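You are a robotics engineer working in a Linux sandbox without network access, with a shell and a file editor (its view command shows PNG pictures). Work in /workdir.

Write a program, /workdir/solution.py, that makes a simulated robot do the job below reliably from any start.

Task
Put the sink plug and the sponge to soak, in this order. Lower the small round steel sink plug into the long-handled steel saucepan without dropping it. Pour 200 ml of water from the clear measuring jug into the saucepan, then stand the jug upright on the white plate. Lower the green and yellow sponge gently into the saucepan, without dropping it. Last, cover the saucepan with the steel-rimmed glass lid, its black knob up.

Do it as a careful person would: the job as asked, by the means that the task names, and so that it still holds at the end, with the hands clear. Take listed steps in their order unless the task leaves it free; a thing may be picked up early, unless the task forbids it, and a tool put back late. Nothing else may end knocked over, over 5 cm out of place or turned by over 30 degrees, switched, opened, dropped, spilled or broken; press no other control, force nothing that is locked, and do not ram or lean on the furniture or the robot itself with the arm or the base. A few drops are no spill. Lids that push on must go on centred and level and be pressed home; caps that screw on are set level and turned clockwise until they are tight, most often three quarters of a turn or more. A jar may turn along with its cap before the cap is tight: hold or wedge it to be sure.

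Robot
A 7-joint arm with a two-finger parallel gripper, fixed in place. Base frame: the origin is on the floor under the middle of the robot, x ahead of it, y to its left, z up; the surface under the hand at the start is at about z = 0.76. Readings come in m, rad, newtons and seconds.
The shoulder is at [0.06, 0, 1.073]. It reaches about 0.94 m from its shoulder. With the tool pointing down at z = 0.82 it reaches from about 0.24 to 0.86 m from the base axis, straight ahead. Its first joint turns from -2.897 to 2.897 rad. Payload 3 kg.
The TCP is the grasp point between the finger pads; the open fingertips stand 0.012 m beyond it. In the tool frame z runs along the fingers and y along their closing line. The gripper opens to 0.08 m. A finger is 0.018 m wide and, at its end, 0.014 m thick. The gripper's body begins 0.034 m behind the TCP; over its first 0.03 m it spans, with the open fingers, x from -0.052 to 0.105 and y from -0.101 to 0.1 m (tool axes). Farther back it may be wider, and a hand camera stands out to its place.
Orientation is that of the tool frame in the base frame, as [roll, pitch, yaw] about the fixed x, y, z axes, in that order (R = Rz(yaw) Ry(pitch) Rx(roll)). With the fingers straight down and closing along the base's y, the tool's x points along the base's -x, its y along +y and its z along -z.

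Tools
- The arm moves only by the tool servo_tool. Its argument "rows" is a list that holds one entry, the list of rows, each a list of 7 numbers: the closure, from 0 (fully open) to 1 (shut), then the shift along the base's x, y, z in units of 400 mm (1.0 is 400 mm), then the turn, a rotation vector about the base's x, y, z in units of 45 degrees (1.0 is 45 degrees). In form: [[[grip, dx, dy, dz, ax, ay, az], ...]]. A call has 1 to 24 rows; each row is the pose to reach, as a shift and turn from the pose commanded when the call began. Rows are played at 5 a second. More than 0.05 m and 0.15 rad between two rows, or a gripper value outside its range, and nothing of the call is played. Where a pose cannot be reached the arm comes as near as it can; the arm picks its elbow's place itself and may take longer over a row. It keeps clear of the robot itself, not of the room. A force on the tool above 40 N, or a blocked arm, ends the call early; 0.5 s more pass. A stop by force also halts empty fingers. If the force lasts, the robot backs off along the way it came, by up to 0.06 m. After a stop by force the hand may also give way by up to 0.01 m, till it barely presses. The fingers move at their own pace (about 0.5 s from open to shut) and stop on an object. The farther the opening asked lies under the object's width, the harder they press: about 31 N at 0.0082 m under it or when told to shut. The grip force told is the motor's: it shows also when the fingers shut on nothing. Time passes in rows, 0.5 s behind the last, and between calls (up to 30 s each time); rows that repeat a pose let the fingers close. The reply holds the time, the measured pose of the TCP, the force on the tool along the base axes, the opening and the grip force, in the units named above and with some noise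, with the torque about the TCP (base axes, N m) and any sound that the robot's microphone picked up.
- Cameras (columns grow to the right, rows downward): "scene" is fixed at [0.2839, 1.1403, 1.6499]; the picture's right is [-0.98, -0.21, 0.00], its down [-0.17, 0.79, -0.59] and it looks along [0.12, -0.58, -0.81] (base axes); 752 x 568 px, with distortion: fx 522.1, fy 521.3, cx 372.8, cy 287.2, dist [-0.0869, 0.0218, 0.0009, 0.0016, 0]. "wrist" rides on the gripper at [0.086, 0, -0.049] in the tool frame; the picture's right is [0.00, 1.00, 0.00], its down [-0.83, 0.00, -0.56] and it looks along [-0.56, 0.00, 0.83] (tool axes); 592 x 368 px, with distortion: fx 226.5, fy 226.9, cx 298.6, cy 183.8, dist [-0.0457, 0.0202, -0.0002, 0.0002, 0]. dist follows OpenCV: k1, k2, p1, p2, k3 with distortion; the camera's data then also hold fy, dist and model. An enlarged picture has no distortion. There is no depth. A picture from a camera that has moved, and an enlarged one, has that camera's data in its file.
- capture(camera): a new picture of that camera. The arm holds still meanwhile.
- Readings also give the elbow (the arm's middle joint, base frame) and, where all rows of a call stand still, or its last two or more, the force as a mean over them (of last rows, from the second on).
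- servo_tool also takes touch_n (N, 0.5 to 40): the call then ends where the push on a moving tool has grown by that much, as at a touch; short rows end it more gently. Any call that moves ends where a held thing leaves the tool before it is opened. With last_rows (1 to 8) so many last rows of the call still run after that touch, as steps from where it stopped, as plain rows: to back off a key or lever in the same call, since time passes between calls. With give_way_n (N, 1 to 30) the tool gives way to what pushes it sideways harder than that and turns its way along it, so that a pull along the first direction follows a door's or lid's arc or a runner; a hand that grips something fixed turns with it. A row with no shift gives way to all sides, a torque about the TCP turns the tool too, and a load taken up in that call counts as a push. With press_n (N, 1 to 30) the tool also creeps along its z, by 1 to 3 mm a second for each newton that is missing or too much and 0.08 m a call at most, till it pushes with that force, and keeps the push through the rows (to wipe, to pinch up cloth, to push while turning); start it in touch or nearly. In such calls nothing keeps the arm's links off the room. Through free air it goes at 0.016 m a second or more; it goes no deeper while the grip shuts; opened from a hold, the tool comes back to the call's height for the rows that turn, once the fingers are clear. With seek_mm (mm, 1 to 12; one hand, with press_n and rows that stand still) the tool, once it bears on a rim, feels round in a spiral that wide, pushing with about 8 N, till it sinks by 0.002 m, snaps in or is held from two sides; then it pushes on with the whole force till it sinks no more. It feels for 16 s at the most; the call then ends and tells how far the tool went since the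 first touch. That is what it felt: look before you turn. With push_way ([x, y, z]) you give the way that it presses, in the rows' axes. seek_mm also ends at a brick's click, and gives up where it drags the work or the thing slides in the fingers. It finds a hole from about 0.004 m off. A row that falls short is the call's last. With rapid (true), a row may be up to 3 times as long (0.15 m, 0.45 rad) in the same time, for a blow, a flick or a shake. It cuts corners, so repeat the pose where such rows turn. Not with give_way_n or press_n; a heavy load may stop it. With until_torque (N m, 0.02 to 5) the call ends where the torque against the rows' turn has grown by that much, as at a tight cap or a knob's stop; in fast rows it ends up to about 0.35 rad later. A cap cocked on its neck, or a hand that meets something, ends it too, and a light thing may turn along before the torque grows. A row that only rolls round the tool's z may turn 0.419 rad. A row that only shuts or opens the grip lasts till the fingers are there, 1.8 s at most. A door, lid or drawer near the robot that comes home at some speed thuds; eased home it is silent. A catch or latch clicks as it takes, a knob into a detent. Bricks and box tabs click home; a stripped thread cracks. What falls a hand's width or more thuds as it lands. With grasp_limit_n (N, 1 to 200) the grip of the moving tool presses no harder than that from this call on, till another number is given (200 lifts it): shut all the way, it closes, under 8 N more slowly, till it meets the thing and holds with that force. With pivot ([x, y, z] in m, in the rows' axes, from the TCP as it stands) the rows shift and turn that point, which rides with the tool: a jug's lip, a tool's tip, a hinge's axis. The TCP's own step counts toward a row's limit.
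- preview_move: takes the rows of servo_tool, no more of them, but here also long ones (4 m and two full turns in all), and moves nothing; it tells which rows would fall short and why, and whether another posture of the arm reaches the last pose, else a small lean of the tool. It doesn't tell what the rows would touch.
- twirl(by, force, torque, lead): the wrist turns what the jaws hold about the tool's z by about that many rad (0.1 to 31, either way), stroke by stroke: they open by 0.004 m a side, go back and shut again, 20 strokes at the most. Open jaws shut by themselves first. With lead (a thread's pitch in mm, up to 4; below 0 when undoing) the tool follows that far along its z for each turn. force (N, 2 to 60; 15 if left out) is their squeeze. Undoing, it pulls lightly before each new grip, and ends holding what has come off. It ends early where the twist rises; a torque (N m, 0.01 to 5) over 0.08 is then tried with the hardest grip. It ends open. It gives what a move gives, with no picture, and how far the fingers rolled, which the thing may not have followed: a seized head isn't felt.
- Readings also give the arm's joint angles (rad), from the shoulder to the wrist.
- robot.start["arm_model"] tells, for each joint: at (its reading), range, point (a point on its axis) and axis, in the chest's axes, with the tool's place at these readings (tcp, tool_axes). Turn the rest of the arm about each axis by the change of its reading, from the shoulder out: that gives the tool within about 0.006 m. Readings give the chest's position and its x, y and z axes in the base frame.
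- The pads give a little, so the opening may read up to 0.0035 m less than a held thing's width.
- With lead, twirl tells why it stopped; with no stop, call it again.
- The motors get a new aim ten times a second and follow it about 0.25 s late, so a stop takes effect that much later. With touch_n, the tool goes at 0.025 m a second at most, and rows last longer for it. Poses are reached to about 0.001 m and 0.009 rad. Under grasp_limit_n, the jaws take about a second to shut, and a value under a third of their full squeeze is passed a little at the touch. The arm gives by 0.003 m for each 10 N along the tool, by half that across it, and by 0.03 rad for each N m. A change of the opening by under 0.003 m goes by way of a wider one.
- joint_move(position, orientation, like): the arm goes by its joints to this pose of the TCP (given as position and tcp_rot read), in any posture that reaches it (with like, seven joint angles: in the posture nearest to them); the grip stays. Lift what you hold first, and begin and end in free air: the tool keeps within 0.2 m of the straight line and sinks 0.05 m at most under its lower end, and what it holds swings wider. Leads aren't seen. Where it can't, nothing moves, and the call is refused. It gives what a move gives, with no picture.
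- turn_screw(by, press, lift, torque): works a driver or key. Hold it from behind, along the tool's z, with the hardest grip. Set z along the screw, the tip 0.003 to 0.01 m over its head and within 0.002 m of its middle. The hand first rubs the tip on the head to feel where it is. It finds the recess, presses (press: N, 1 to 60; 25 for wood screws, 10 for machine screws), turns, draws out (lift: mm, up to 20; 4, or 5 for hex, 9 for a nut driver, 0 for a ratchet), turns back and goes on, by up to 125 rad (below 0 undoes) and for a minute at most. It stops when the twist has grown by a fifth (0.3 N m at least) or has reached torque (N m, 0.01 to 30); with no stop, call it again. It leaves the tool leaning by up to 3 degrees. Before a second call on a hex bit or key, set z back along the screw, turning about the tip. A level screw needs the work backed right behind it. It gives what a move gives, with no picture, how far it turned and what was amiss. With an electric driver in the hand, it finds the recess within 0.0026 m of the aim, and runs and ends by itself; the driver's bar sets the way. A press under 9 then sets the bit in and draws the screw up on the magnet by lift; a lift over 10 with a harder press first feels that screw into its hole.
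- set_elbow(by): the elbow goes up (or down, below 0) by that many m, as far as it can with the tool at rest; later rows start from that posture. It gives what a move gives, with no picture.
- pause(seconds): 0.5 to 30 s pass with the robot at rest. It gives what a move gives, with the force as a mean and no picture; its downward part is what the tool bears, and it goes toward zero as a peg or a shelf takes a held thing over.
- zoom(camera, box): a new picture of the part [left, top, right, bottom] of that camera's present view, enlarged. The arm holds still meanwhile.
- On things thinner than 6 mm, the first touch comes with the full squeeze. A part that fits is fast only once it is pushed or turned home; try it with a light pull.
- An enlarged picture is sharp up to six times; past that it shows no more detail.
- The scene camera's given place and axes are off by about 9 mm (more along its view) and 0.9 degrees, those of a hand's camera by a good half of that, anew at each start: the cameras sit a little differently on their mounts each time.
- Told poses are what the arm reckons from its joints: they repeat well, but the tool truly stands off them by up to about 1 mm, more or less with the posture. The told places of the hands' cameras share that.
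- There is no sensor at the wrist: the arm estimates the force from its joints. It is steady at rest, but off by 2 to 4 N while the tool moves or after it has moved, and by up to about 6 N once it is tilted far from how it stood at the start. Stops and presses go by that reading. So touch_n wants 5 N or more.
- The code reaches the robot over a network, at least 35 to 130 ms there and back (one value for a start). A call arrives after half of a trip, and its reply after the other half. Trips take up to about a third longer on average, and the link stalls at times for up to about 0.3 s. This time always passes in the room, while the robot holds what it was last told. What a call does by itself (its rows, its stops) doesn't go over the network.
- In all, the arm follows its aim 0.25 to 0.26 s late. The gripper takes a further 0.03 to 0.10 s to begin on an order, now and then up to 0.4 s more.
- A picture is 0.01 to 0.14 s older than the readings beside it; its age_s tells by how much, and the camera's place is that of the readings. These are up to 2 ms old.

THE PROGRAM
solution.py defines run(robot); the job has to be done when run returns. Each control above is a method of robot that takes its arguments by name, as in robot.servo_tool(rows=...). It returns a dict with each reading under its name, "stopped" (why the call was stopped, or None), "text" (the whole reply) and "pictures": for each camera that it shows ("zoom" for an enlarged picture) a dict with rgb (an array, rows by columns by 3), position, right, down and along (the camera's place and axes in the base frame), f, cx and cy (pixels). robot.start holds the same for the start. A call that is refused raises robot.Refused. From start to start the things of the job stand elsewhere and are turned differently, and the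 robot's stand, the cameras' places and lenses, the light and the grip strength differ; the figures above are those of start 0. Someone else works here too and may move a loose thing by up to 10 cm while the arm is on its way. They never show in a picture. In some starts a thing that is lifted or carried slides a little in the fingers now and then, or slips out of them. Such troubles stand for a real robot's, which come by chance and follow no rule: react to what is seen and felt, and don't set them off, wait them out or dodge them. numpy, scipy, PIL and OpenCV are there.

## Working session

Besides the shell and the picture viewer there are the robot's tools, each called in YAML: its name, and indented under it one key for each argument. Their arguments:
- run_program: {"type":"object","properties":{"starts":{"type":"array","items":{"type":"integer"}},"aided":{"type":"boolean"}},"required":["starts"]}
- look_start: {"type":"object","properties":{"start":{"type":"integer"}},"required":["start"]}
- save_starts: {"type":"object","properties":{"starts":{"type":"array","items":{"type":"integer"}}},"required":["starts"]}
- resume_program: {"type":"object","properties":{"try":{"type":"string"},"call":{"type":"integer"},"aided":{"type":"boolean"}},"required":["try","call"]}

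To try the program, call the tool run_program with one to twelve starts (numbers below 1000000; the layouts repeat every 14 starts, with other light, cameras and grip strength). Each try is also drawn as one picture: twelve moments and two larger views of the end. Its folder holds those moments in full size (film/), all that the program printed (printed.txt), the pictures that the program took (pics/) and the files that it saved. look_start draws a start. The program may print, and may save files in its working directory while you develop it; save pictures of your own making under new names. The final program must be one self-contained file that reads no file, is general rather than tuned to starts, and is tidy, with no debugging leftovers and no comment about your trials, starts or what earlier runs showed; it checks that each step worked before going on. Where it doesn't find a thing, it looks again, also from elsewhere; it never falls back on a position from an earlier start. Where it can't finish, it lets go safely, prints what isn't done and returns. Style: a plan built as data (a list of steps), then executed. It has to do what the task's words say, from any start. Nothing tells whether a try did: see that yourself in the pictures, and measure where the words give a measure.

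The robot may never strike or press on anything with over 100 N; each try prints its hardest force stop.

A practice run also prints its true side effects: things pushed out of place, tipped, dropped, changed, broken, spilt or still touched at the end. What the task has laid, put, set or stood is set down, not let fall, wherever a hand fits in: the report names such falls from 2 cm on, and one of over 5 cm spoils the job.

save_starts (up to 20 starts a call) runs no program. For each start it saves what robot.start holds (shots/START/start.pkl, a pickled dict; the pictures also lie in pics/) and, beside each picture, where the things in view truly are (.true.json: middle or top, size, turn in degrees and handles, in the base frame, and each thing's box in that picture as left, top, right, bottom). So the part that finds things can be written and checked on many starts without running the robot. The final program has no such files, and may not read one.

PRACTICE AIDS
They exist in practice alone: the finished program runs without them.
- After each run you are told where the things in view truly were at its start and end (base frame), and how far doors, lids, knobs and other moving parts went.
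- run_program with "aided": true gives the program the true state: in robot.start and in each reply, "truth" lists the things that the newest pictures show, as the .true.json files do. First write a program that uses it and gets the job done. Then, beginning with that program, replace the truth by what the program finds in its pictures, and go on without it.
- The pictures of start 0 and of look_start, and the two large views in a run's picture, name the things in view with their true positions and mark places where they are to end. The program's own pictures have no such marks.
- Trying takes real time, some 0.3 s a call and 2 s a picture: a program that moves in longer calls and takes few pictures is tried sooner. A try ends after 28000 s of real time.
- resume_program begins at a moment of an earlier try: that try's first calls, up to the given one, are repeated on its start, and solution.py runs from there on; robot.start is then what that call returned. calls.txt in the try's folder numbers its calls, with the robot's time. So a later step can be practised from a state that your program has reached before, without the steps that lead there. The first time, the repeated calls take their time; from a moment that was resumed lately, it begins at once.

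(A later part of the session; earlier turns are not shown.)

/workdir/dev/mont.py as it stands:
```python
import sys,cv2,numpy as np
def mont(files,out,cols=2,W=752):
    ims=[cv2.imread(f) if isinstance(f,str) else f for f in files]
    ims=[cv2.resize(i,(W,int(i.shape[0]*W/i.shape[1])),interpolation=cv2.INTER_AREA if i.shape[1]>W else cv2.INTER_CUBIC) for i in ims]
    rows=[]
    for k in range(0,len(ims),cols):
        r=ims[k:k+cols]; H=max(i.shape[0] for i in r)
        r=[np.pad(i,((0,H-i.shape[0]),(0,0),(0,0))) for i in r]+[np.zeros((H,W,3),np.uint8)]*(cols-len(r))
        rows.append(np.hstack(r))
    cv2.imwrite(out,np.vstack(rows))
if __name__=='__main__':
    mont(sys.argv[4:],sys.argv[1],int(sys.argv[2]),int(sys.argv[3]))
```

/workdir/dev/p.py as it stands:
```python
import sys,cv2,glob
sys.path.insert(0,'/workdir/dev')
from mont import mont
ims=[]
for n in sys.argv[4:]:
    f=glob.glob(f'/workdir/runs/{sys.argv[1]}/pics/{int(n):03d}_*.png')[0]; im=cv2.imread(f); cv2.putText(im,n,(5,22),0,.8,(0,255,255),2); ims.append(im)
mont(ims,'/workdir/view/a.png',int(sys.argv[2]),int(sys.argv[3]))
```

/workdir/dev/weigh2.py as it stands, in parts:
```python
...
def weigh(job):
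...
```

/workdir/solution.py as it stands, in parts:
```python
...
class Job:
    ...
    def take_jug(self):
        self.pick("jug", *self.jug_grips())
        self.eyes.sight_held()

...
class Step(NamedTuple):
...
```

```bash
cd /workdir && cat src/a_geometry.py src/b_things.py src/c_vision.py; cat dev/weigh2.py
```

```text
"""Soak the plug and the sponge: plug into the saucepan, 200 ml of water, jug onto the plate, sponge in, lid on.

Poses are 4 x 4 matrices in the base frame; lengths are in metres and angles in radians.
"""
from dataclasses import dataclass
from functools import cached_property
from itertools import chain, islice, product
from typing import Callable, NamedTuple

import cv2
import numpy as np
from scipy.ndimage import map_coordinates, maximum_filter
from scipy.optimize import brentq, least_squares
from scipy.spatial.transform import Rotation

TABLE = 0.76
DEG = np.pi / 180
X, Y, Z = np.eye(3)


# ---------------------------------------------------------------- geometry

def shift(*offset):
    pose = np.eye(4)
    pose[:3, 3] = np.ravel(offset)
    return pose


def turn(vector):
    pose = np.eye(4)
    pose[:3, :3] = cv2.Rodrigues(np.asarray(vector, float))[0]
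    return pose


def rotvec(rotation):
    return Rotation.from_matrix(rotation).as_rotvec()


def standing(xy, yaw=0.0, z=TABLE):
    return shift(xy[0], xy[1], z) @ turn(yaw * Z)


def place(pose):
    return pose[..., :3, 3]


def yaw_of(pose):
    return np.arctan2(pose[1, 0], pose[0, 0])


def tilt_of(pose):
    return np.arccos(min(pose[2, 2], 1))


def heading(angle):
    return np.stack([np.cos(angle), np.sin(angle), np.zeros_like(angle)], -1)


def carry(pose, points):
    """Points of a body in the base frame, for one pose or a stack of poses."""
    return points @ np.swapaxes(pose[..., :3, :3], -1, -2) + pose[..., None, :3, 3]


def gap(first, second):
    """The distance and the angle between two poses."""
    return (np.linalg.norm(place(first) - place(second)),
            np.linalg.norm(rotvec(first[:3, :3].T @ second[:3, :3])))


def apart(first, second):
    """The distance between two poses as seen from above."""
    return np.hypot(*(place(first) - place(second))[:2])


def blend(first, second, share):
    pose = first @ turn(share * rotvec(first[:3, :3].T @ second[:3, :3]))
    return shift(share * (place(second) - place(first))) @ pose


def circle(radius, height, first=0.0, last=360.0, count=49):
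    return radius * heading(np.linspace(first, last, count) * DEG) + height * Z


def polyline(corners, pieces):
    corners = np.array(corners, float)
    length = np.r_[0, np.cumsum(np.linalg.norm(np.diff(corners, axis=0), axis=1))]
    return np.stack([np.interp(np.linspace(0, length[-1], pieces + 1), length, column) for column in corners.T], -1)


def lattice(*values):
    return np.array(list(product(*values)), float)


# ---------------------------------------------------------------- the things, each in its own frame
# The origin is the middle of the foot; x points to the handle, or along the sponge.

@dataclass
class Edge:
    """A line that shows in pictures: a 'step' is brighter on its left, a 'ridge' on it, 'any' on either side."""
    points: np.ndarray
    kind: str = "step"
    channel: str = "light"
    contrast: float = 0.3


@dataclass
class Shape:
    """How a thing looks."""
    radius: float
    height: float
    sure: float  # the quality from which a sighting counts
    rings: list = ()  # edges that look the same from all sides
    marks: list = ()  # edges that show how the thing is turned
    patches: list = ()  # coloured rings: colour, inner and outer radius, height
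    details: list = ()  # small edges that tell the thing from others like it
    clear: bool = False

    @property
    def edges(self):
        return [*self.rings, *self.marks]


def faint(points, kind="any"):
    return Edge(points, kind, contrast=0.1)


def both_sides(corners, pieces):
    left = polyline(corners, pieces)
    return left[::-1], left * [1, -1, 1]


def jug_rim(first, last, count):
    """A part of the jug's rim, which bulges to a spout opposite the handle."""
    angles = np.linspace(first, last, count)
    radius = 0.0589 + 0.0116 * np.exp(-((angles - 180) / 17.5) ** 2)
    return circle(radius[:, None], JUG_RIM, first, last, count)


PAN_RIM, PAN_FLOOR, LID_SEAT, PLATE_WELL = 0.0927, 0.005, 0.086, 0.006
JUG_RIM, JUG_FLOOR = 0.145, 0.0035
JUG_LIP = np.array([-0.071, 0.0, JUG_RIM])
JUG_HANDLE = [(0.062, 0.011, 0.135), (0.082, 0.011, 0.135), (0.097, 0.011, 0.12), (0.097, 0.011, 0.09)]
JUG_FOOT = [Edge(circle(*ring, -45, 45, 21), contrast=0.2) for ring in ((0.05, 0.0005), (0.0482, JUG_FLOOR))]
WET_ARC = circle(0.047, JUG_FLOOR, 128, 232, 13)  # this and the chord bound the water on a tilted jug's floor
WET_CHORD = polyline([(0, -0.04, JUG_FLOOR), (0, 0.04, JUG_FLOOR)], 16)
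MENISCUS = 0.0015  # how much higher than its level the water's edge shows
CLINGING_ML = 10  # what the spout and surface tension hold back in a tilted jug
SPONGE = np.array([0.0475, 0.0325, 0.032])

SHAPES = {
    "saucepan": Shape(
        0.09, PAN_RIM, 0.62, [Edge(circle(0.0893, PAN_RIM))],
        [Edge(side) for side in both_sides([(0.12, 0.009, 0.085), (0.235, 0.012, 0.094)], 12)],
        [("steel", 0.0, 0.08, PAN_RIM)]),
    "plate": Shape(
        0.095, 0.02, 0.7, [Edge(circle(0.0947, 0.02))], patches=[("white", 0.04, 0.088, 0.02)]),
    "lid": Shape(
        0.09, 0.058, 0.62, [Edge(circle(0.0894, 0.01)), Edge(circle(0.08, 0.01)[::-1])],
        patches=[("dark", 0.0, 0.017, 0.055)]),
    "plug": Shape(
        0.034, 0.027, 0.67, [Edge(circle(0.0335, 0.004, count=25))], patches=[("steel", 0.012, 0.03, 0.005)],
        details=[Edge(circle(0.005, 0.004, count=13), "any", contrast=0.15)]),
    "sponge": Shape(
        0.056, 0.032, 0.6,
        marks=[Edge(polyline(SPONGE * [(1, 1, 1), (-1, 1, 1), (-1, -1, 1), (1, -1, 1), (1, 1, 1)], 44),
                    channel="green", contrast=0.15)],
        patches=[("green", 0.0, 0.042, 0.032)]),
    "jug": Shape(
        0.06, JUG_RIM, 0.5, [faint(circle(0.0589, JUG_RIM), "ridge"), faint(circle(0.0511, JUG_FLOOR))],
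        [faint(jug_rim(155, 205, 13), "ridge"), *map(faint, both_sides(JUG_HANDLE, 7))],
        [("clear", 0.0, 0.05, 0.07)], clear=True),
    "jar": Shape(
        0.052, 0.141, 0.6, [Edge(circle(0.0466, 0.141), channel="yellow")], patches=[("yellow", 0.0, 0.046, 0.14)]),
    "grinder": Shape(
        0.068, 0.147, 0.62, [Edge(circle(0.066, 0.147))], patches=[("cream", 0.0, 0.055, 0.147)]),
}

# The same things against steel or china instead of the dark table.
PLACED = {
    "plug": Shape(0.034, 0.027, 0.55, [Edge(circle(*ring, count=25), "any", contrast=0.2)
                                       for ring in ((0.0333, 0.004), (0.0095, 0.024))]),
    "jug": Shape(0.06, JUG_RIM, 0.45, [faint(circle(0.0589, JUG_RIM), "ridge"), faint(circle(0.0485, JUG_FLOOR))]),
    "sponge": Shape(0.056, 0.032, 0.5, patches=[("green", 0.0, 0.03, 0.032)]),
    "lid": Shape(0.09, 0.058, 0.48, [Edge(circle(0.0894, 0.01)), Edge(circle(0.021, 0.051, count=25)[::-1])],
                 patches=[("dark", 0.0, 0.017, 0.055)]),
}

# What each camera sees of a thing in the hand.
HELD = {
    "jug": {"wrist": [faint(points) for points in (
                circle(0.05, 0.001, -70, 70, 21), *both_sides([(0.0165, 0.0479, 0.01), (0.0198, 0.0539, 0.105)], 12),
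                carry(shift(0.096, 0, 0.039) @ turn(90 * DEG * Y), circle(0.011, 0.0, -80, 80, 9)))],
            "scene": [faint(jug_rim(0, 360, 73), "ridge"), faint(circle(0.05, 0.002))]},
    "lid": dict.fromkeys(("wrist", "scene"), [faint(circle(0.0902, 0.0097)), faint(circle(0.0792, 0.0102))]),
}


def bulk(name):
    """Points all over a thing."""
    shape = SHAPES[name]
    if name == "sponge":
        return SPONGE * lattice((-1, 0, 1), (-1, 1), (0, 1))
    if name == "jug":
        return np.concatenate([jug_rim(0, 360, 25), *(circle(0.05 + 0.07 * z, z, count=25) for z in (0, 0.05, 0.1))])
    if name in ("lid", "plug"):
        return np.r_[circle(shape.radius, 0, count=25), circle(shape.radius / 4, shape.height, count=9)]
    return np.r_[circle(shape.radius, 0, count=25), circle(shape.radius, shape.height, count=25)]


def posts(name, pose):
    """Upright cylinders (x, y, top, radius) that together enclose a thing."""
    shape = SHAPES[name]
    whole = (0, 0, shape.height, shape.radius)
    parts = np.array({
        "saucepan": [whole, *((x, 0, 0.078 + 0.08 * x, 0.016) for x in np.arange(0.1, 0.26, 0.02))],
        "jug": [whole, (-0.05, 0, JUG_RIM, 0.022), (0.07, 0, 0.138, 0.014), (0.09, 0, 0.138, 0.014)],
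        "lid": [(0, 0, 0.02, 0.09), (0, 0, 0.035, 0.06), (0, 0, shape.height, 0.02)],
        "sponge": [(x, 0, shape.height, 0.038) for x in (-0.02, 0.02)]}.get(name, [whole]))
    return np.column_stack([carry(pose, parts[:, :3]), parts[:, 3]])


def jug_bore(height):
    return 0.048 + 0.0095 * height / JUG_RIM


def water_edges(level):
    """The near and the far edge of the water in an upright jug, as seen from its x."""
    return [Edge(circle(jug_bore(level), level, *arc, 21), kind, contrast=0.2)
            for arc, kind in (((45, -45), "step"), ((135, 225), "any"))]


def upright_ml(level):
    return np.pi * jug_bore((level + JUG_FLOOR) / 2) ** 2 * (level - JUG_FLOOR) * 1e6


def waterline(tilt, height=JUG_FLOOR):
    """The x at which the water's surface crosses this height in a jug that has stopped pouring at this tilt."""
    return (JUG_RIM - height) / np.tan(tilt) - 0.064


def tilted_ml(tilt):
    """What stays in the jug at this tilt."""
    heights = np.linspace(JUG_FLOOR, JUG_RIM, 200)
    share = np.clip(waterline(tilt, heights) / jug_bore(heights), -1, 1)
    areas = jug_bore(heights) ** 2 * (np.arccos(-share) + share * np.sqrt(1 - share ** 2))
    return areas.mean() * (JUG_RIM - JUG_FLOOR) * 1e6 + CLINGING_ML


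def tilt_leaving(ml):
    return brentq(lambda tilt: tilted_ml(tilt) - max(ml, CLINGING_ML + 1), 5 * DEG, 89 * DEG)


CAMERA, CAMERA_DIP = np.array([0.086, 0, -0.049]), 55.8 * DEG
HAND = np.r_[lattice((-0.018, 0.018), np.linspace(-0.095, 0.095, 11), (-0.034,)),
             lattice((-0.03, 0.03), np.linspace(-0.101, 0.101, 11), (-0.05, -0.1)),
             lattice((-0.052,), (-0.017, 0.017), (-0.045, -0.082))]
HAND_CAMERA = np.array([(x, y, z) for x, z in ((0.095, -0.051), (0.11, -0.072), (0.076, -0.065), (0.04, -0.12))
                        for y in (-0.018, 0, 0.018)])


def finger(opening, side):
    """The corners of one finger, in the tool's frame."""
    tip, knuckle = lattice((-0.01, 0.01), (0, 0.015), (0.011,)), lattice((-0.012, 0.012), (0, 0.027), (-0.024, -0.04))
    return (np.r_[tip, knuckle] + opening / 2 * Y) * [1, side, 1]


def pad_edges(opening):
    """Where the dark pads meet the light fingers, in the tool's frame."""
    borders = ([(0.0113, 0.0081, -0.0038), (0.0113, 0.0081, 0.0062)],
               [(-0.0065, 0.0069, -0.0073), (0.0053, 0.0068, -0.0073)])
    return [Edge(side) for border in borders for side in both_sides(border + opening / 2 * Y, 5)]


# ---------------------------------------------------------------- pictures

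BLOOM = 0.28  # pixels by which bright things look larger than they are


def colour_cast(picture):
    """The colour that a camera gives to grey things, from the brightest pixels that are not burnt out."""
    pixels = picture["rgb"][picture["rgb"].max(-1) < 250].astype(np.float32) + 8
    bright = pixels[pixels.sum(1) >= np.percentile(pixels.sum(1), 90)]
    return np.median(bright / bright.mean(1, keepdims=True), 0)


class Shot:
    """A picture, its camera (whose mounting error and cast all its pictures share) and what hides parts of it."""

    def __init__(self, picture, error, cast):
        self.picture, self.error, self.burnt_out = picture, error, 263 / cast.max()
        self.rgb = (cv2.GaussianBlur(picture["rgb"].astype(np.float32), (0, 0), 0.8) + 8) / cast
        red, green, blue = np.moveaxis(self.rgb, -1, 0)
        self.channels = {"light": (green + blue) / 2, "green": green - red, "yellow": green - blue}
        self.brightness = cv2.GaussianBlur(self.channels["light"], (0, 0), 2.5)
        self.clear = np.ones(red.shape, np.float32)
        self.axes = np.column_stack([picture["right"], picture["down"], picture["along"]])

    def project(self, points):
        picture = self.picture
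        local = ((points - picture["position"]) @ self.axes - self.error[:3]) @ turn(self.error[3:])[:3, :3]
        depth = np.maximum(local[..., 2], 0.005)
        x, y = np.clip(local[..., 0] / depth, -3, 3), np.clip(local[..., 1] / depth, -3, 3)
        k1, k2, p1, p2, _ = picture.get("dist", np.zeros(5))
        r2 = x * x + y * y
        swell = 1 + k1 * r2 + k2 * r2 * r2
        x, y = (x * swell + 2 * p1 * x * y + p2 * (r2 + 2 * x * x),
                y * swell + 2 * p2 * x * y + p1 * (r2 + 2 * y * y))
        return np.stack([picture["cx"] + picture["f"] * x, picture["cy"] + picture.get("fy", picture["f"]) * y], -1)

    def hide(self, points):
        cv2.fillConvexPoly(self.clear, cv2.convexHull(np.round(self.project(points)).astype(np.int32)), 0)

    @cached_property
    def colours(self):
        """How well each pixel has each colour, from 0 to 1; brightness counts against the brown table."""
        red, green, blue = np.moveaxis(np.log(np.minimum(self.rgb, self.burnt_out)), -1, 0)
        light, green, yellow = np.log(self.channels["light"]), green - red, green - blue
        brown = (green < -0.12) & (yellow < 0.3)
        light -= np.median(light[brown]) if brown.mean() > 0.03 else np.percentile(light, 10)
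        grey = np.clip(2 - 6 * np.hypot(green, yellow), 0, 1)
        measures = {"steel": grey * (light - 0.1) / 0.5, "white": grey * (light - 0.7) / 0.7,
                    "clear": grey * np.minimum(light + 0.1, 2.0 - light) / 0.3, "dark": (1.1 - light) / 0.5,
                    "cream": np.minimum((light - 0.5) / 0.5, (0.4 - yellow) / 0.1),
                    "green": np.minimum(green - 0.1, yellow - 0.02) / 0.12,
                    "yellow": np.minimum(yellow - 0.4, green + 0.45) / 0.2}
        return {name: np.clip(measure, 0, 1) for name, measure in measures.items()}

    def response(self, edge, pose, offsets):
        """Contrast across each piece of an edge at these pixel offsets, with its places, normals and visibility."""
        ends = self.project(carry(pose, edge.points))
        middle, along = (ends[..., 1:, :] + ends[..., :-1, :]) / 2, np.diff(ends, axis=-2)
        normal = along[..., ::-1] * [-1, 1] / (np.linalg.norm(along, axis=-1, keepdims=True) + 1e-9)

        def across(extra):
            at = middle[..., None, :] + (offsets + extra)[:, None] * normal[..., None, :]
            return np.mean([sample(self.channels[edge.channel], at + share * along[..., None, :])
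                            for share in (-0.375, -0.125, 0.125, 0.375)], 0)

        if edge.kind == "ridge":
            contrast = 2 * across(0.0) - across(-2.5) - across(2.5)
        else:
            contrast = across(-1.2) - across(1.2)
        contrast /= edge.contrast * sample(self.brightness, middle)[..., None]
        seen = sample(self.clear, middle, "constant") > 0.99
        return abs(contrast) if edge.kind == "any" else contrast, middle, normal, seen


def best(options):
    """Of (score, value) pairs, the value with the highest score."""
    return max(options, key=lambda option: option[0])[1]


def sample(image, pixels, mode="nearest"):
    return map_coordinates(image, [pixels[..., 1], pixels[..., 0]], order=1, mode=mode)


def support(pairs, poses, slack=0.7):
    """The share of these edges that the pictures bear out, at one pose or at each of a stack."""
    found = visible = pieces = 0
    for shot, edge in pairs:
        contrast, _, _, seen = shot.response(edge, poses, np.array([-slack, 0, slack]))
        strength = contrast.max(-1)
        found = found + (np.tanh(strength) / (1 + (strength / 8) ** 4) * seen).sum(-1)
        visible, pieces = visible + seen.sum(-1), pieces + seen.shape[-1]
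    return found / np.maximum(visible, 0.3 * pieces)


def likeness(shot, shape, grid):
    """For each place of a square grid on the table: the evidence that the thing stands there, and its weight."""
    cell = grid[0, 1, 0] - grid[0, 0, 0]
    span = np.arange(-round(0.1 / cell), round(0.1 / cell) + 1) * cell
    spoke = span + 1j * span[:, None]
    radius, outward = abs(spoke), np.exp(1j * np.angle(spoke))

    def from_above(height, *images):
        pixels = shot.project(grid + height * Z).astype(np.float32)
        return [cv2.remap(image, pixels, None, cv2.INTER_LINEAR) for image in (shot.clear, *images)]

    def gather(image, kernel):
        return cv2.filter2D(image.astype(np.float32), -1, kernel.astype(np.float32), borderType=cv2.BORDER_CONSTANT)

    evidence, weight = [], []
    for ring in shape.rings:
        clear, image, brightness = from_above(ring.points[0, 2], shot.channels[ring.channel], shot.brightness)
        dy, dx = np.gradient(cv2.GaussianBlur(image, (0, 0), 0.8))
        if ring.kind == "any":
            field, wanted = (dx + 1j * dy) ** 2 / (np.hypot(dx, dy) + 1e-6), outward ** 2
        elif ring.kind == "ridge":
            (dxy, dxx), dyy = np.gradient(dx), np.gradient(dy, axis=0)
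            field, wanted = dyy - dxx - 2j * dxy, outward ** 2
        else:
            field, wanted = -dx - 1j * dy, outward * np.sign(ring.points[1, 1])
        field = field / np.hypot(abs(field), 0.25 * ring.contrast * (brightness + 1)) * clear
        band = np.exp(-((radius - np.hypot(*ring.points[0, :2])) / cell) ** 2)
        band /= band.sum()
        evidence.append(sum(gather(part(field ** power), band * part(wanted ** power)) / 2
                            for part in (np.real, np.imag) for power in (1, 3)))
        weight.append(gather(clear, band))
    for colour, inner, outer, height in shape.patches:
        clear, image = from_above(height, shot.colours[colour])
        band = (radius >= inner) & (radius <= outer)
        evidence.append(gather(image * clear, 0.5 * band / band.sum()))
        weight.append(gather(clear, 0.5 * band / band.sum()))
    whole = len(shape.rings) + 0.5 * len(shape.patches)
    return sum(evidence) / whole, sum(weight) / whole


def candidates(shots, shape, around, reach, count=6):
    """The likeliest places for a thing within reach of a point."""
    span = np.arange(-reach - 0.1, reach + 0.1, 0.002)
    grid = around + np.stack([*np.meshgrid(span, span), np.zeros((len(span), len(span)))], -1)
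    evidence, weight = np.sum([likeness(shot, shape, grid) for shot in shots], 0)
    score = evidence / np.maximum(weight, 0.3 + 0.3 * len(shots)) * (np.hypot(span, span[:, None]) < reach)
    peaks = (score == maximum_filter(score, 15)) & (score > max(0.1, 0.6 * score.max()))
    return grid[peaks][np.argsort(-score[peaks])[:count]]


def trace(shot, edge, pose, width):
    """Where the pieces of an edge really show, within width pixels of where the pose puts them."""
    offsets = np.arange(-width, width + 0.01, 0.5)
    contrast, middle, normal, seen = shot.response(edge, pose, offsets)
    strongest = (contrast * (1 - 0.4 * (offsets / width) ** 2)).argmax(1)
    inner = np.clip(strongest, 1, len(offsets) - 2)
    before, peak, after = (contrast[np.arange(len(inner)), inner + step] for step in (-1, 0, 1))
    offset = offsets[inner] + np.clip((after - before) / np.maximum(2 * peak - before - after, 1e-6), -2, 2) / 4
    weight = seen * (strongest == inner) * np.clip(2 * peak - 0.5, 0, 1)
    return middle + offset[:, None] * normal, normal * weight[:, None]


def miss(shot, edge, pose, pixels, normal):
    """By how many pixels the pieces of an edge lie beside their traced places."""
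    ends = shot.project(carry(pose, edge.points))
    return (((ends[1:] + ends[:-1]) / 2 - pixels) * normal).sum(1)


def fit(sightings, spread, widths):
    """Find the numbers, each expected within its spread, that lay sightings(numbers) on the edges in the pictures."""
    numbers = np.zeros(len(spread))
    for width in widths:
        traced = [trace(shot, edge, pose, width) for shot, edge, pose in sightings(numbers)]

        def misses(values):
            return np.concatenate([values / spread, *(miss(*seen, *at) for seen, at in zip(sightings(values), traced))])

        numbers = least_squares(misses, numbers, x_scale=spread, loss="soft_l1", f_scale=0.5, max_nfev=12).x
    return numbers


def settle(shots, edges, pose, widths=(5, 3, 2)):
    """Slide and turn an upright thing until its edges lie on those in the pictures."""
    def moved(numbers):
        return pose @ standing(numbers, numbers[2], 0.0)

    return moved(fit(lambda numbers: product(shots, edges, [moved(numbers)]),
                     np.array([0.01, 0.01, 0.05]), widths))


def silhouette(shot, shape, pose):
    points = np.concatenate([ring.points for ring in shape.rings])
    hull = cv2.convexHull(shot.project(carry(pose, points)).astype(np.float32), clockwise=True, returnPoints=False)
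    return faint(polyline(points[[*hull[:, 0], hull[0, 0]]], 60), "step")


def quality(shots, shape, pose, turn_known=False):
    """From 0 to 1: how well the pictures show all features of a thing at this pose."""
    scores = [support(product(shots, [edge]), pose) for edge in (*shape.rings, *shape.details)]
    if shape.marks and not (turn_known and shape.rings):
        scores.append(support(product(shots, shape.marks), pose))
    for colour, inner, outer, height in shape.patches:
        points = carry(pose, np.concatenate([circle(radius, height) for radius in np.linspace(inner, outer, 5)[1:]]))
        seen = np.array([sample(shot.clear, shot.project(points), "constant") for shot in shots])
        found = np.array([sample(shot.colours[colour], shot.project(points)) for shot in shots])
        scores.append(((found * seen).sum() + 4) / (seen.sum() + 10))
    if shape.clear:
        scores.append(support([(shot, silhouette(shot, shape, pose)) for shot in shots], pose))
    return (np.mean(scores) + min(scores)) / 2


def search(shots, shape, around, reach, trust=0.0):
    """The pose within reach of a given one at which the pictures show a thing, or None.

    Trust counts in favour of the given pose itself, and distance counts a little against the others.
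    """
    options = [(shape.sure, None)]
    if trust:
        pose = settle(shots, shape.edges, around)
        options.append((quality(shots, shape, pose, turn_known=True) + trust, pose))
    for spot in candidates(shots, shape, place(around), reach):
        pose = settle(shots, shape.rings, shift(spot - place(around)) @ around)
        if shape.marks:
            turned = np.array([pose @ turn(yaw * DEG * Z) for yaw in np.arange(0, 360, 1.5)])
            pose = settle(shots, shape.edges, turned[support(product(shots, shape.marks), turned, 1.5).argmax()])
        options.append((quality(shots, shape, pose) - 0.3 * apart(pose, around) ** 2, pose))
    return best(options)


def reseat(pairs, tool, seats):
    """Where in the tool's frame these edges show a thing that has swivelled in the fingers from one of these seats."""
    def moved(numbers):
        return shift(numbers[:3]) @ turn(numbers[3:]) @ likeliest

    swivelled = np.array([turn(angle * DEG * Y) @ seat for seat in seats for angle in np.arange(-12, 12, 0.25)])
    likeliest = swivelled[support(pairs, tool @ swivelled, 2.0).argmax()]
    return moved(fit(lambda numbers: [(*pair, tool @ moved(numbers)) for pair in pairs],
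                     np.array([3e-5, 3e-5, 3e-5, 0.02, 0.04, 0.02]), (10, 5, 3)))


def read_level(shot, jug):
    """The millilitres in the standing jug, from its floor up to the water's edge, or None unless both show."""
    x, y, _ = shot.picture["position"] - place(jug)
    facing = standing(place(jug), np.arctan2(y, x), jug[2, 3])
    poses = np.array([facing @ shift(*offset, 0) for offset in lattice(*[np.arange(-0.003, 0.003, 0.0002)] * 2)])
    feet = support(product([shot], JUG_FOOT), poses, 0.0)
    pose, levels = poses[feet.argmax()], np.arange(0.02, 0.125, 0.0002)
    tops = [support(product([shot], water_edges(level)), pose, 0.0) for level in levels]
    if min(feet.max(), max(tops)) < 0.42:
        return None
    level = levels[np.argmax(tops)]
    *_, rise = fit(lambda by: product([shot], JUG_FOOT + water_edges(level + by[2]), [pose @ shift(*by[:2], 0)]),
                   np.full(3, 0.005), (3, 2))
    return upright_ml(level + rise - MENISCUS)


def calibrate(errors, views, pads):
    """Correct the cameras' mounting errors till all views of things and of the finger pads agree.

    A view is (shot, name, the pose seen in it), a pad is (shot, edge, the tool's pose). Gives the things' poses.
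    """
    first = {name: pose for _, name, pose in views}
    traced = [(shot, edge, pose, None, *trace(shot, edge, pose, 50)) for shot, edge, pose in pads]
    for shot, name, pose in views:
        pose = standing(place(pose), yaw_of(first[name]))
        traced += [(shot, ring, first[name], name, *trace(shot, ring, pose, 3)) for ring in SHAPES[name].rings]
    spread = np.r_[np.repeat([0.004, 0.007, 0.008, 0.012], 3), 0.05, [0.1] * 2 * len(first)]

    def adopt(values):
        errors["wrist"][:], errors["scene"][:] = values[:6], values[6:12]
        return dict(zip(first, (shift(*move, 0) for move in values[13:].reshape(-1, 2))))

    def misses(values):
        moves, parts = adopt(values), [values / spread]
        for shot, edge, pose, name, pixels, normal in traced:
            bloom = (BLOOM + values[12] * (shot.error is errors["wrist"])) * np.linalg.norm(normal, axis=1)
            parts.append(miss(shot, edge, moves[name] @ pose if name else pose, pixels, normal) + bloom)
        return np.concatenate(parts)

    numbers = least_squares(misses, np.zeros(len(spread)), x_scale=spread, loss="soft_l1").x
    numbers = least_squares(misses, numbers, x_scale=spread, loss="cauchy", f_scale=0.7).x
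    return {name: move @ first[name] for name, move in adopt(numbers).items()}




# ======== practice only: weigh the jug before and after the pour
def weigh(job):
    arm,eyes=job.arm,job.eyes
    pan=eyes.where['saucepan']; y0=np.round(yaw_of(pan)/(15*DEG))*15*DEG
    goal=standing(place(pan),y0)@standing((-0.70,0.095),-40*DEG,0.0185)
    arm.swing(at_height(goal,CARRY)@np.linalg.inv(eyes.seat),**GENTLY)
    job.set_down(goal); arm.open(0.044); arm.pause(2)
    eyes.capture('wrist'); eyes.robot.shots[-1]['note']='scale'
    back=eyes.first_pose@np.linalg.inv(arm.pose)
    u,v=eyes.first['wrist'].project(carry(back@standing(place(pan),y0),np.array([[-0.70,-0.016,0.018]])))[0]
    u,v=np.clip(u,80,510),np.clip(v,50,316)
    cv2.imwrite(f'scale{job.n}.png',eyes.robot.zoom(camera='wrist',box=[int(u-80),int(v-50),int(u+80),int(v+50)])['pictures']['zoom']['rgb'][...,::-1]); job.n+=1
    arm.shut(200); arm.glide(shift(0.15*Z)@arm.pose,**GENTLY)
Job.n=1
PLAN=[PLAN[0],PLAN[2],PLAN[3],Step('weigh the poured jug',lambda j:(j.take_jug(),weigh(j)),lambda j:j.n>1),PLAN[4],PLAN[-1]]
```

```bash
cd /workdir && rm -f view/a.png && python dev/p.py 063_start3260 4 480 122 125 134 137 123 126 135 138 145 148 151 169 && ls dev && cat dev/weigh.py | tail -8; ls -d runs/*/scale*.png | head -40
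```

```text
base.py
cal.pkl
caltrue.pkl
caltrue2.pkl
e1.py
e2.py
e3.py
e4.py
e5.py
e6.py
e63.py
e64.py
e65.py
e71.py
ed.py
err8.pkl
false.py
g1.py
g2.py
g3.py
g4.py
gauges.pkl
geo.py
gl
held.pkl
held_res.pkl
hook.py
hop.py
kin.py
levels.pkl
lg.sh
lib.py
model.py
mont.py
p.py
probe.py
q.py
res.py
scales.py
seat.py
seq.pkl
sh.py
slide_res.pkl
slip.py
sp.py
sum.sh
surveys.py
t1.py
t10.py
t11.py
t12.py
t13.py
t14.py
t15.py
t16.py
t17.py
t18.py
t19.py
t2.py
t20.py
t21.py
t22.py
t23.py
t24.py
t25.py
t26.py
t27.py
t28.py
t29.py
t3.py
t30.py
t31.py
t32.py
t33.py
t34.py
t35.py
t36.py
t37.py
t38.py
t39.py
t4.py
t40.py
t41.py
t42.py
t43.py
t44.py
t45.py
t46.py
t47.py
t48.py
t49.py
t5.py
t50.py
t51.py
t52.py
t53.py
t54.py
t55.py
t56.py
t57.py
t58.py
t59.py
t6.py
t60.py
t61.py
t62.py
t63.py
t64.pkl
t64.py
t65.py
t66.py
t67.py
t68.py
t69.py
t7.py
t70.py
t71.py
t8.py
t9.py
tilts.pkl
tilts2.pkl
tt.pkl
v.py
w.py
water.py
weigh.py
weigh2.py
weighed.pkl
weights.py
x1.npy
    u,v=eyes.first['wrist'].project(carry(back@standing(place(pan),y0),np.array([[-0.70,-0.016,0.018]])))[0]
    u,v=np.clip(u,80,510),np.clip(v,50,316)
    cv2.imwrite(f'scale{job.n}.png',eyes.robot.zoom(camera='wrist',box=[int(u-80),int(v-50),int(u+80),int(v+50)])['pictures']['zoom']['rgb'][...,::-1]); job.n+=1
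    arm.shut(200); arm.glide(shift(0.15*Z)@arm.pose,**GENTLY)
def first(job):
    job.n=0; _tagged(job.eyes,'far',['scene']); job.take_jug(); weigh(job)
_sight=Eyes.sight_held
PLAN=[PLAN[0],Step('weigh',first,lambda j:getattr(j,'n',0)>0),PLAN[2],Step('weigh again',lambda j:(j.take_jug(),weigh(j)),lambda j:j.n>1),PLAN[3],PLAN[-1]]
runs/014_start0/scale0.png
runs/014_start0/scale1.png
runs/014_start4/scale0.png
runs/014_start4/scale1.png
runs/015_start1/scale0.png
runs/015_start1/scale1.png
runs/015_start10/scale0.png
runs/015_start10/scale1.png
runs/015_start11/scale0.png
runs/015_start11/scale1.png
runs/015_start12/scale0.png
runs/015_start12/scale1.png
runs/015_start13/scale0.png
runs/015_start13/scale1.png
runs/015_start2/scale0.png
runs/015_start2/scale1.png
runs/015_start3/scale0.png
runs/015_start3/scale1.png
runs/015_start5/scale0.png
runs/015_start5/scale1.png
runs/015_start6/scale0.png
runs/015_start6/scale1.png
runs/015_start7/scale0.png
runs/015_start7/scale1.png
runs/015_start8/scale0.png
runs/015_start8/scale1.png
runs/015_start9/scale0.png
runs/015_start9/scale1.png
runs/024_start51/scale1.png
runs/024_start52/scale1.png
runs/024_start53/scale1.png
runs/024_start54/scale1.png
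runs/024_start55/scale1.png
runs/024_start56/scale1.png
runs/024_start57/scale1.png
runs/024_start58/scale1.png
runs/024_start59/scale1.png
runs/024_start60/scale1.png
runs/024_start61/scale1.png
runs/024_start62/scale1.png
```

View /workdir/view/a.png

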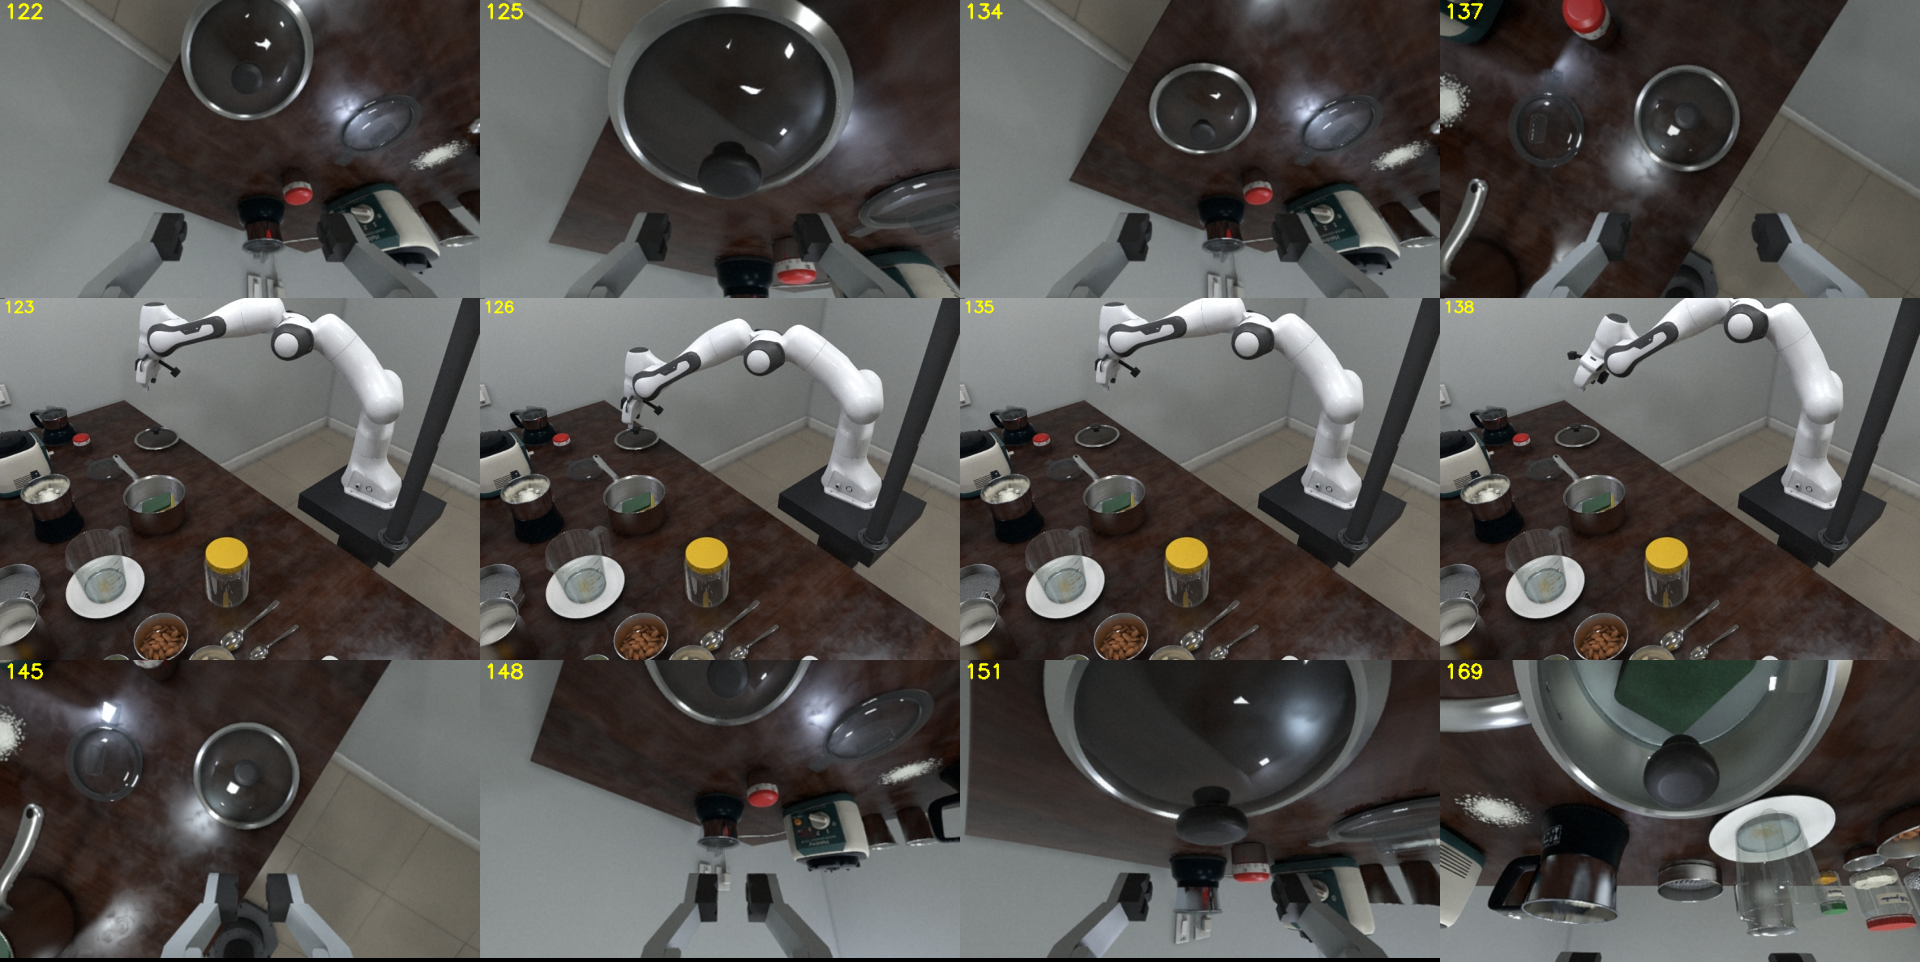

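```bash
cd /workdir && cat dev/weights.py | head -30; cat dev/scales.py; cat dev/hook.py | head -70
```

```text
LEFT={'014_start0':115,'014_start4':108,**{f'015_start{k}':v for k,v in {1:98,2:93,3:91,5:106,6:97,7:96,8:91,9:91,10:102,11:98,12:93,13:94}.items()}}
import sys,cv2,os,numpy as np
sys.path.insert(0,'/workdir/dev')
from mont import mont
ims=[]
for r in sys.argv[1:]:
    for k in(0,1):
        f=f'/workdir/runs/{r}/scale{k}.png'
        if not os.path.exists(f): continue
        im=cv2.imread(f); h,w=im.shape[:2]; im=cv2.warpAffine(im,cv2.getRotationMatrix2D((w/2,h/2),235,1),(w,h)); cv2.putText(im,f'{r[9:]} {k}',(5,60),0,2,(0,0,255),4); ims.append(im)
mont(ims,'/workdir/view/a.png',4,340)


# ======== development hook
import pickle, time, traceback
_run = run
_NAMES={'saucepan':'saucepan','plate':'side plate','lid':'saucepan lid','plug':'plug','sponge':'sponge','jug':'measuring jug','jar':'storage jar lid'}
class _Spy:
    def __init__(s,r): s.r=r; s.start=r.start; s.Refused=r.Refused; s.log=open('log.txt','w'); s.truth={t['name']:t for t in r.start.get('truth') or []}; s.n=0; s.t0=time.time(); s.shots=[]; s.held=None
    def w(s,*a): print(*a,file=s.log,flush=True)
    def __getattr__(s,name):
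        def f(**kw):
            try: r=getattr(s.r,name)(**kw)
            except s.Refused as e: s.w('REFUSED',name,e); raise
            s.n+=1
            if name in('capture','zoom'):
                for t in r.get('truth') or []:
                    o=s.truth.get(t['name'])
                    if o and t['name']!=_NAMES.get(s.held) and 'centre' in t and np.linalg.norm(np.subtract(o['centre'],t['centre']))>0.003: s.w('MOVED',t['name'],o['centre'],o.get('yaw'),'->',t['centre'],t.get('yaw'),t.get('tilt'))
                    s.truth[t['name']]=t
                    e=s.__dict__.get('eyes')
                    if e and e.held and t['name']==_NAMES[e.held]:
                        c=carry(e.seat,np.array([[{'jug':.0153}.get(e.held,0),0,SHAPES[e.held].height/2]]))[0]
                        s.w('   SEAT',e.held,np.round((carry(np.linalg.inv(e.arm.pose),np.array([t['centre']]))[0]-c)*1000,1).tolist(),'tilt',t.get('tilt'),'mine %.1f'%(tilt_of(e.pose_of(e.held))/DEG))
            else:
                extra=[l for l in r['text'].split('\n') if any(k in l for k in('reach','sound','heard','thud','clink'))]
                s.w(f"  #{s.n} {name} n={len(kw['rows'][0]) if 'rows' in kw else ''} t={r['t']} p={r['position']} rot={r['tcp_rot']} F={r['contact_force']} w={r['grip_width']} {r['finger_force']} q={np.round(r['joint angles'],2).tolist()}",r['stopped'] or '',*extra)
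            return r
        return f
def _fmt(v):
    if isinstance(v,np.ndarray) and v.shape==(4,4): return f"<{np.round(place(v),4).tolist()} yaw {yaw_of(v)/DEG:.1f} tilt {np.arccos(np.clip(v[2,2],-1,1))/DEG:.1f}>"
    if isinstance(v,tuple): return '('+', '.join(map(_fmt,v))+')'
    if isinstance(v,(float,np.floating)): return f"{v:.3f}"
    return str(v) if isinstance(v,(str,int,bool,np.bool_,np.integer,type(None))) else '.'
def run(robot):
    spy=_Spy(robot)
    def wrap(cls,name,after=None):
        old=getattr(cls,name)
        def new(self,*a,**k):
            r=old(self,*a,**k)
            spy.w(name,_fmt(a),'->',_fmt(r),after(self,a,r) if after else '',f'[{time.time()-spy.t0:.0f}s]'); return r
        setattr(cls,name,new)
    def tr(name,pose):
        t=spy.truth.get(_NAMES.get(name))
        if not t or pose is None: return ''
        c=carry(pose,np.array([[{'saucepan':.083,'jug':.0153}.get(name,0),0,{'saucepan':.0485}.get(name,SHAPES[name].height/2)]]))[0]
        return f"err {np.round((c-t['centre'])*1000,1).tolist()} true yaw {t.get('yaw')} tilt {t.get('tilt')}"
    global search, support, achieve, print
    _search,_support,_achieve,_print=search,support,achieve,print
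    def support(*a,**k):
        spy.last=_support(*a,**k); return spy.last
    def search(shots,shape,around,reach,trust=0.0):
        r=_search(shots,shape,around,reach,trust); name,kind=[(n,k) for k,T in(('',SHAPES),('PLACED',PLACED)) for n in T if T[n] is shape][0]
        spy.w('   search',name+kind,[getattr(s,'id',-1) for s in shots],trust,_fmt(r),'q=%.2f'%quality(shots,shape,around if r is None else r,trust>0),tr(name,r)); return r
    def achieve(robot,job,step):
        spy.w('STEP',step.words,f'[{time.time()-spy.t0:.0f}s]'); return _achieve(robot,job,step)
    def print(*a,**k):
        _print(*a,**k)
        if 'file' not in k: spy.w('PRINT',*a)
    _prep=Eyes.prepare
    def prep(self,camera,picture,target=None):
        s=_prep(self,camera,picture,target); s.id=len(spy.shots); d=dict(picture); rd=self.arm.reading; spy.eyes=self
        d.update(cam=camera,tag=str(target),tcp=rd['position'],rot=rd['tcp_rot'],q=rd['joint angles'],width=rd['grip_width'],truth=list(spy.truth.values()),clear=np.packbits(s.clear>0),err=s.error,held=self.held,seat=self.seat,where=dict(self.where),call=spy.n); spy.shots.append(d); spy.w('   shot',s.id,camera,target); return s
    Eyes.prepare=prep
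    _holds=Job.holds
    def holds(self,name): spy.held=name; return _holds(self,name)
    Job.holds=holds
    wrap(Eyes,'sight_held',lambda s,a,r:'%.2f '%spy.last+f'sh{len(spy.shots)-2} '+_fmt(s.arm.pose@s.seat)+' grip '+_fmt(np.linalg.inv(s.seat))+' '+tr(s.held,s.arm.pose@s.seat))
    wrap(Eyes,'survey',lambda s,a,r:str({k:np.round(v*1000,1).tolist() for k,v in s.errors.items()})+' '.join(n+' '+tr(n,p) for n,p in s.where.items()))
    wrap(Eyes,'read_tilt',lambda s,a,r:f'{r/DEG:.1f} deg {tilted_ml(r):.0f} ml')
    wrap(Job,'choose',lambda s,a,r:f"cost {a[1][r]:.2f} twist {s.arm.chain.twist(np.array(a[0][r][0]))/DEG:.0f}")
```

```bash
cd /workdir && cp solution.py solution_final_061.py && sed '$d' dev/weigh2.py > dev/weigh3.py && cat >> dev/weigh3.py <<'EOF'
PLAN=[*PLAN[:4],Step('weigh the poured jug',lambda j:(j.take_jug(),weigh(j)),lambda j:j.n>1),PLAN[4],PLAN[-1]]
EOF
tail -3 dev/weigh3.py && cat src/*.py dev/hook.py dev/weigh3.py > solution.py && python -c "import solution"
```

```text
    arm.shut(200); arm.glide(shift(0.15*Z)@arm.pose,**GENTLY)
Job.n=1
PLAN=[*PLAN[:4],Step('weigh the poured jug',lambda j:(j.take_jug(),weigh(j)),lambda j:j.n>1),PLAN[4],PLAN[-1]]
```

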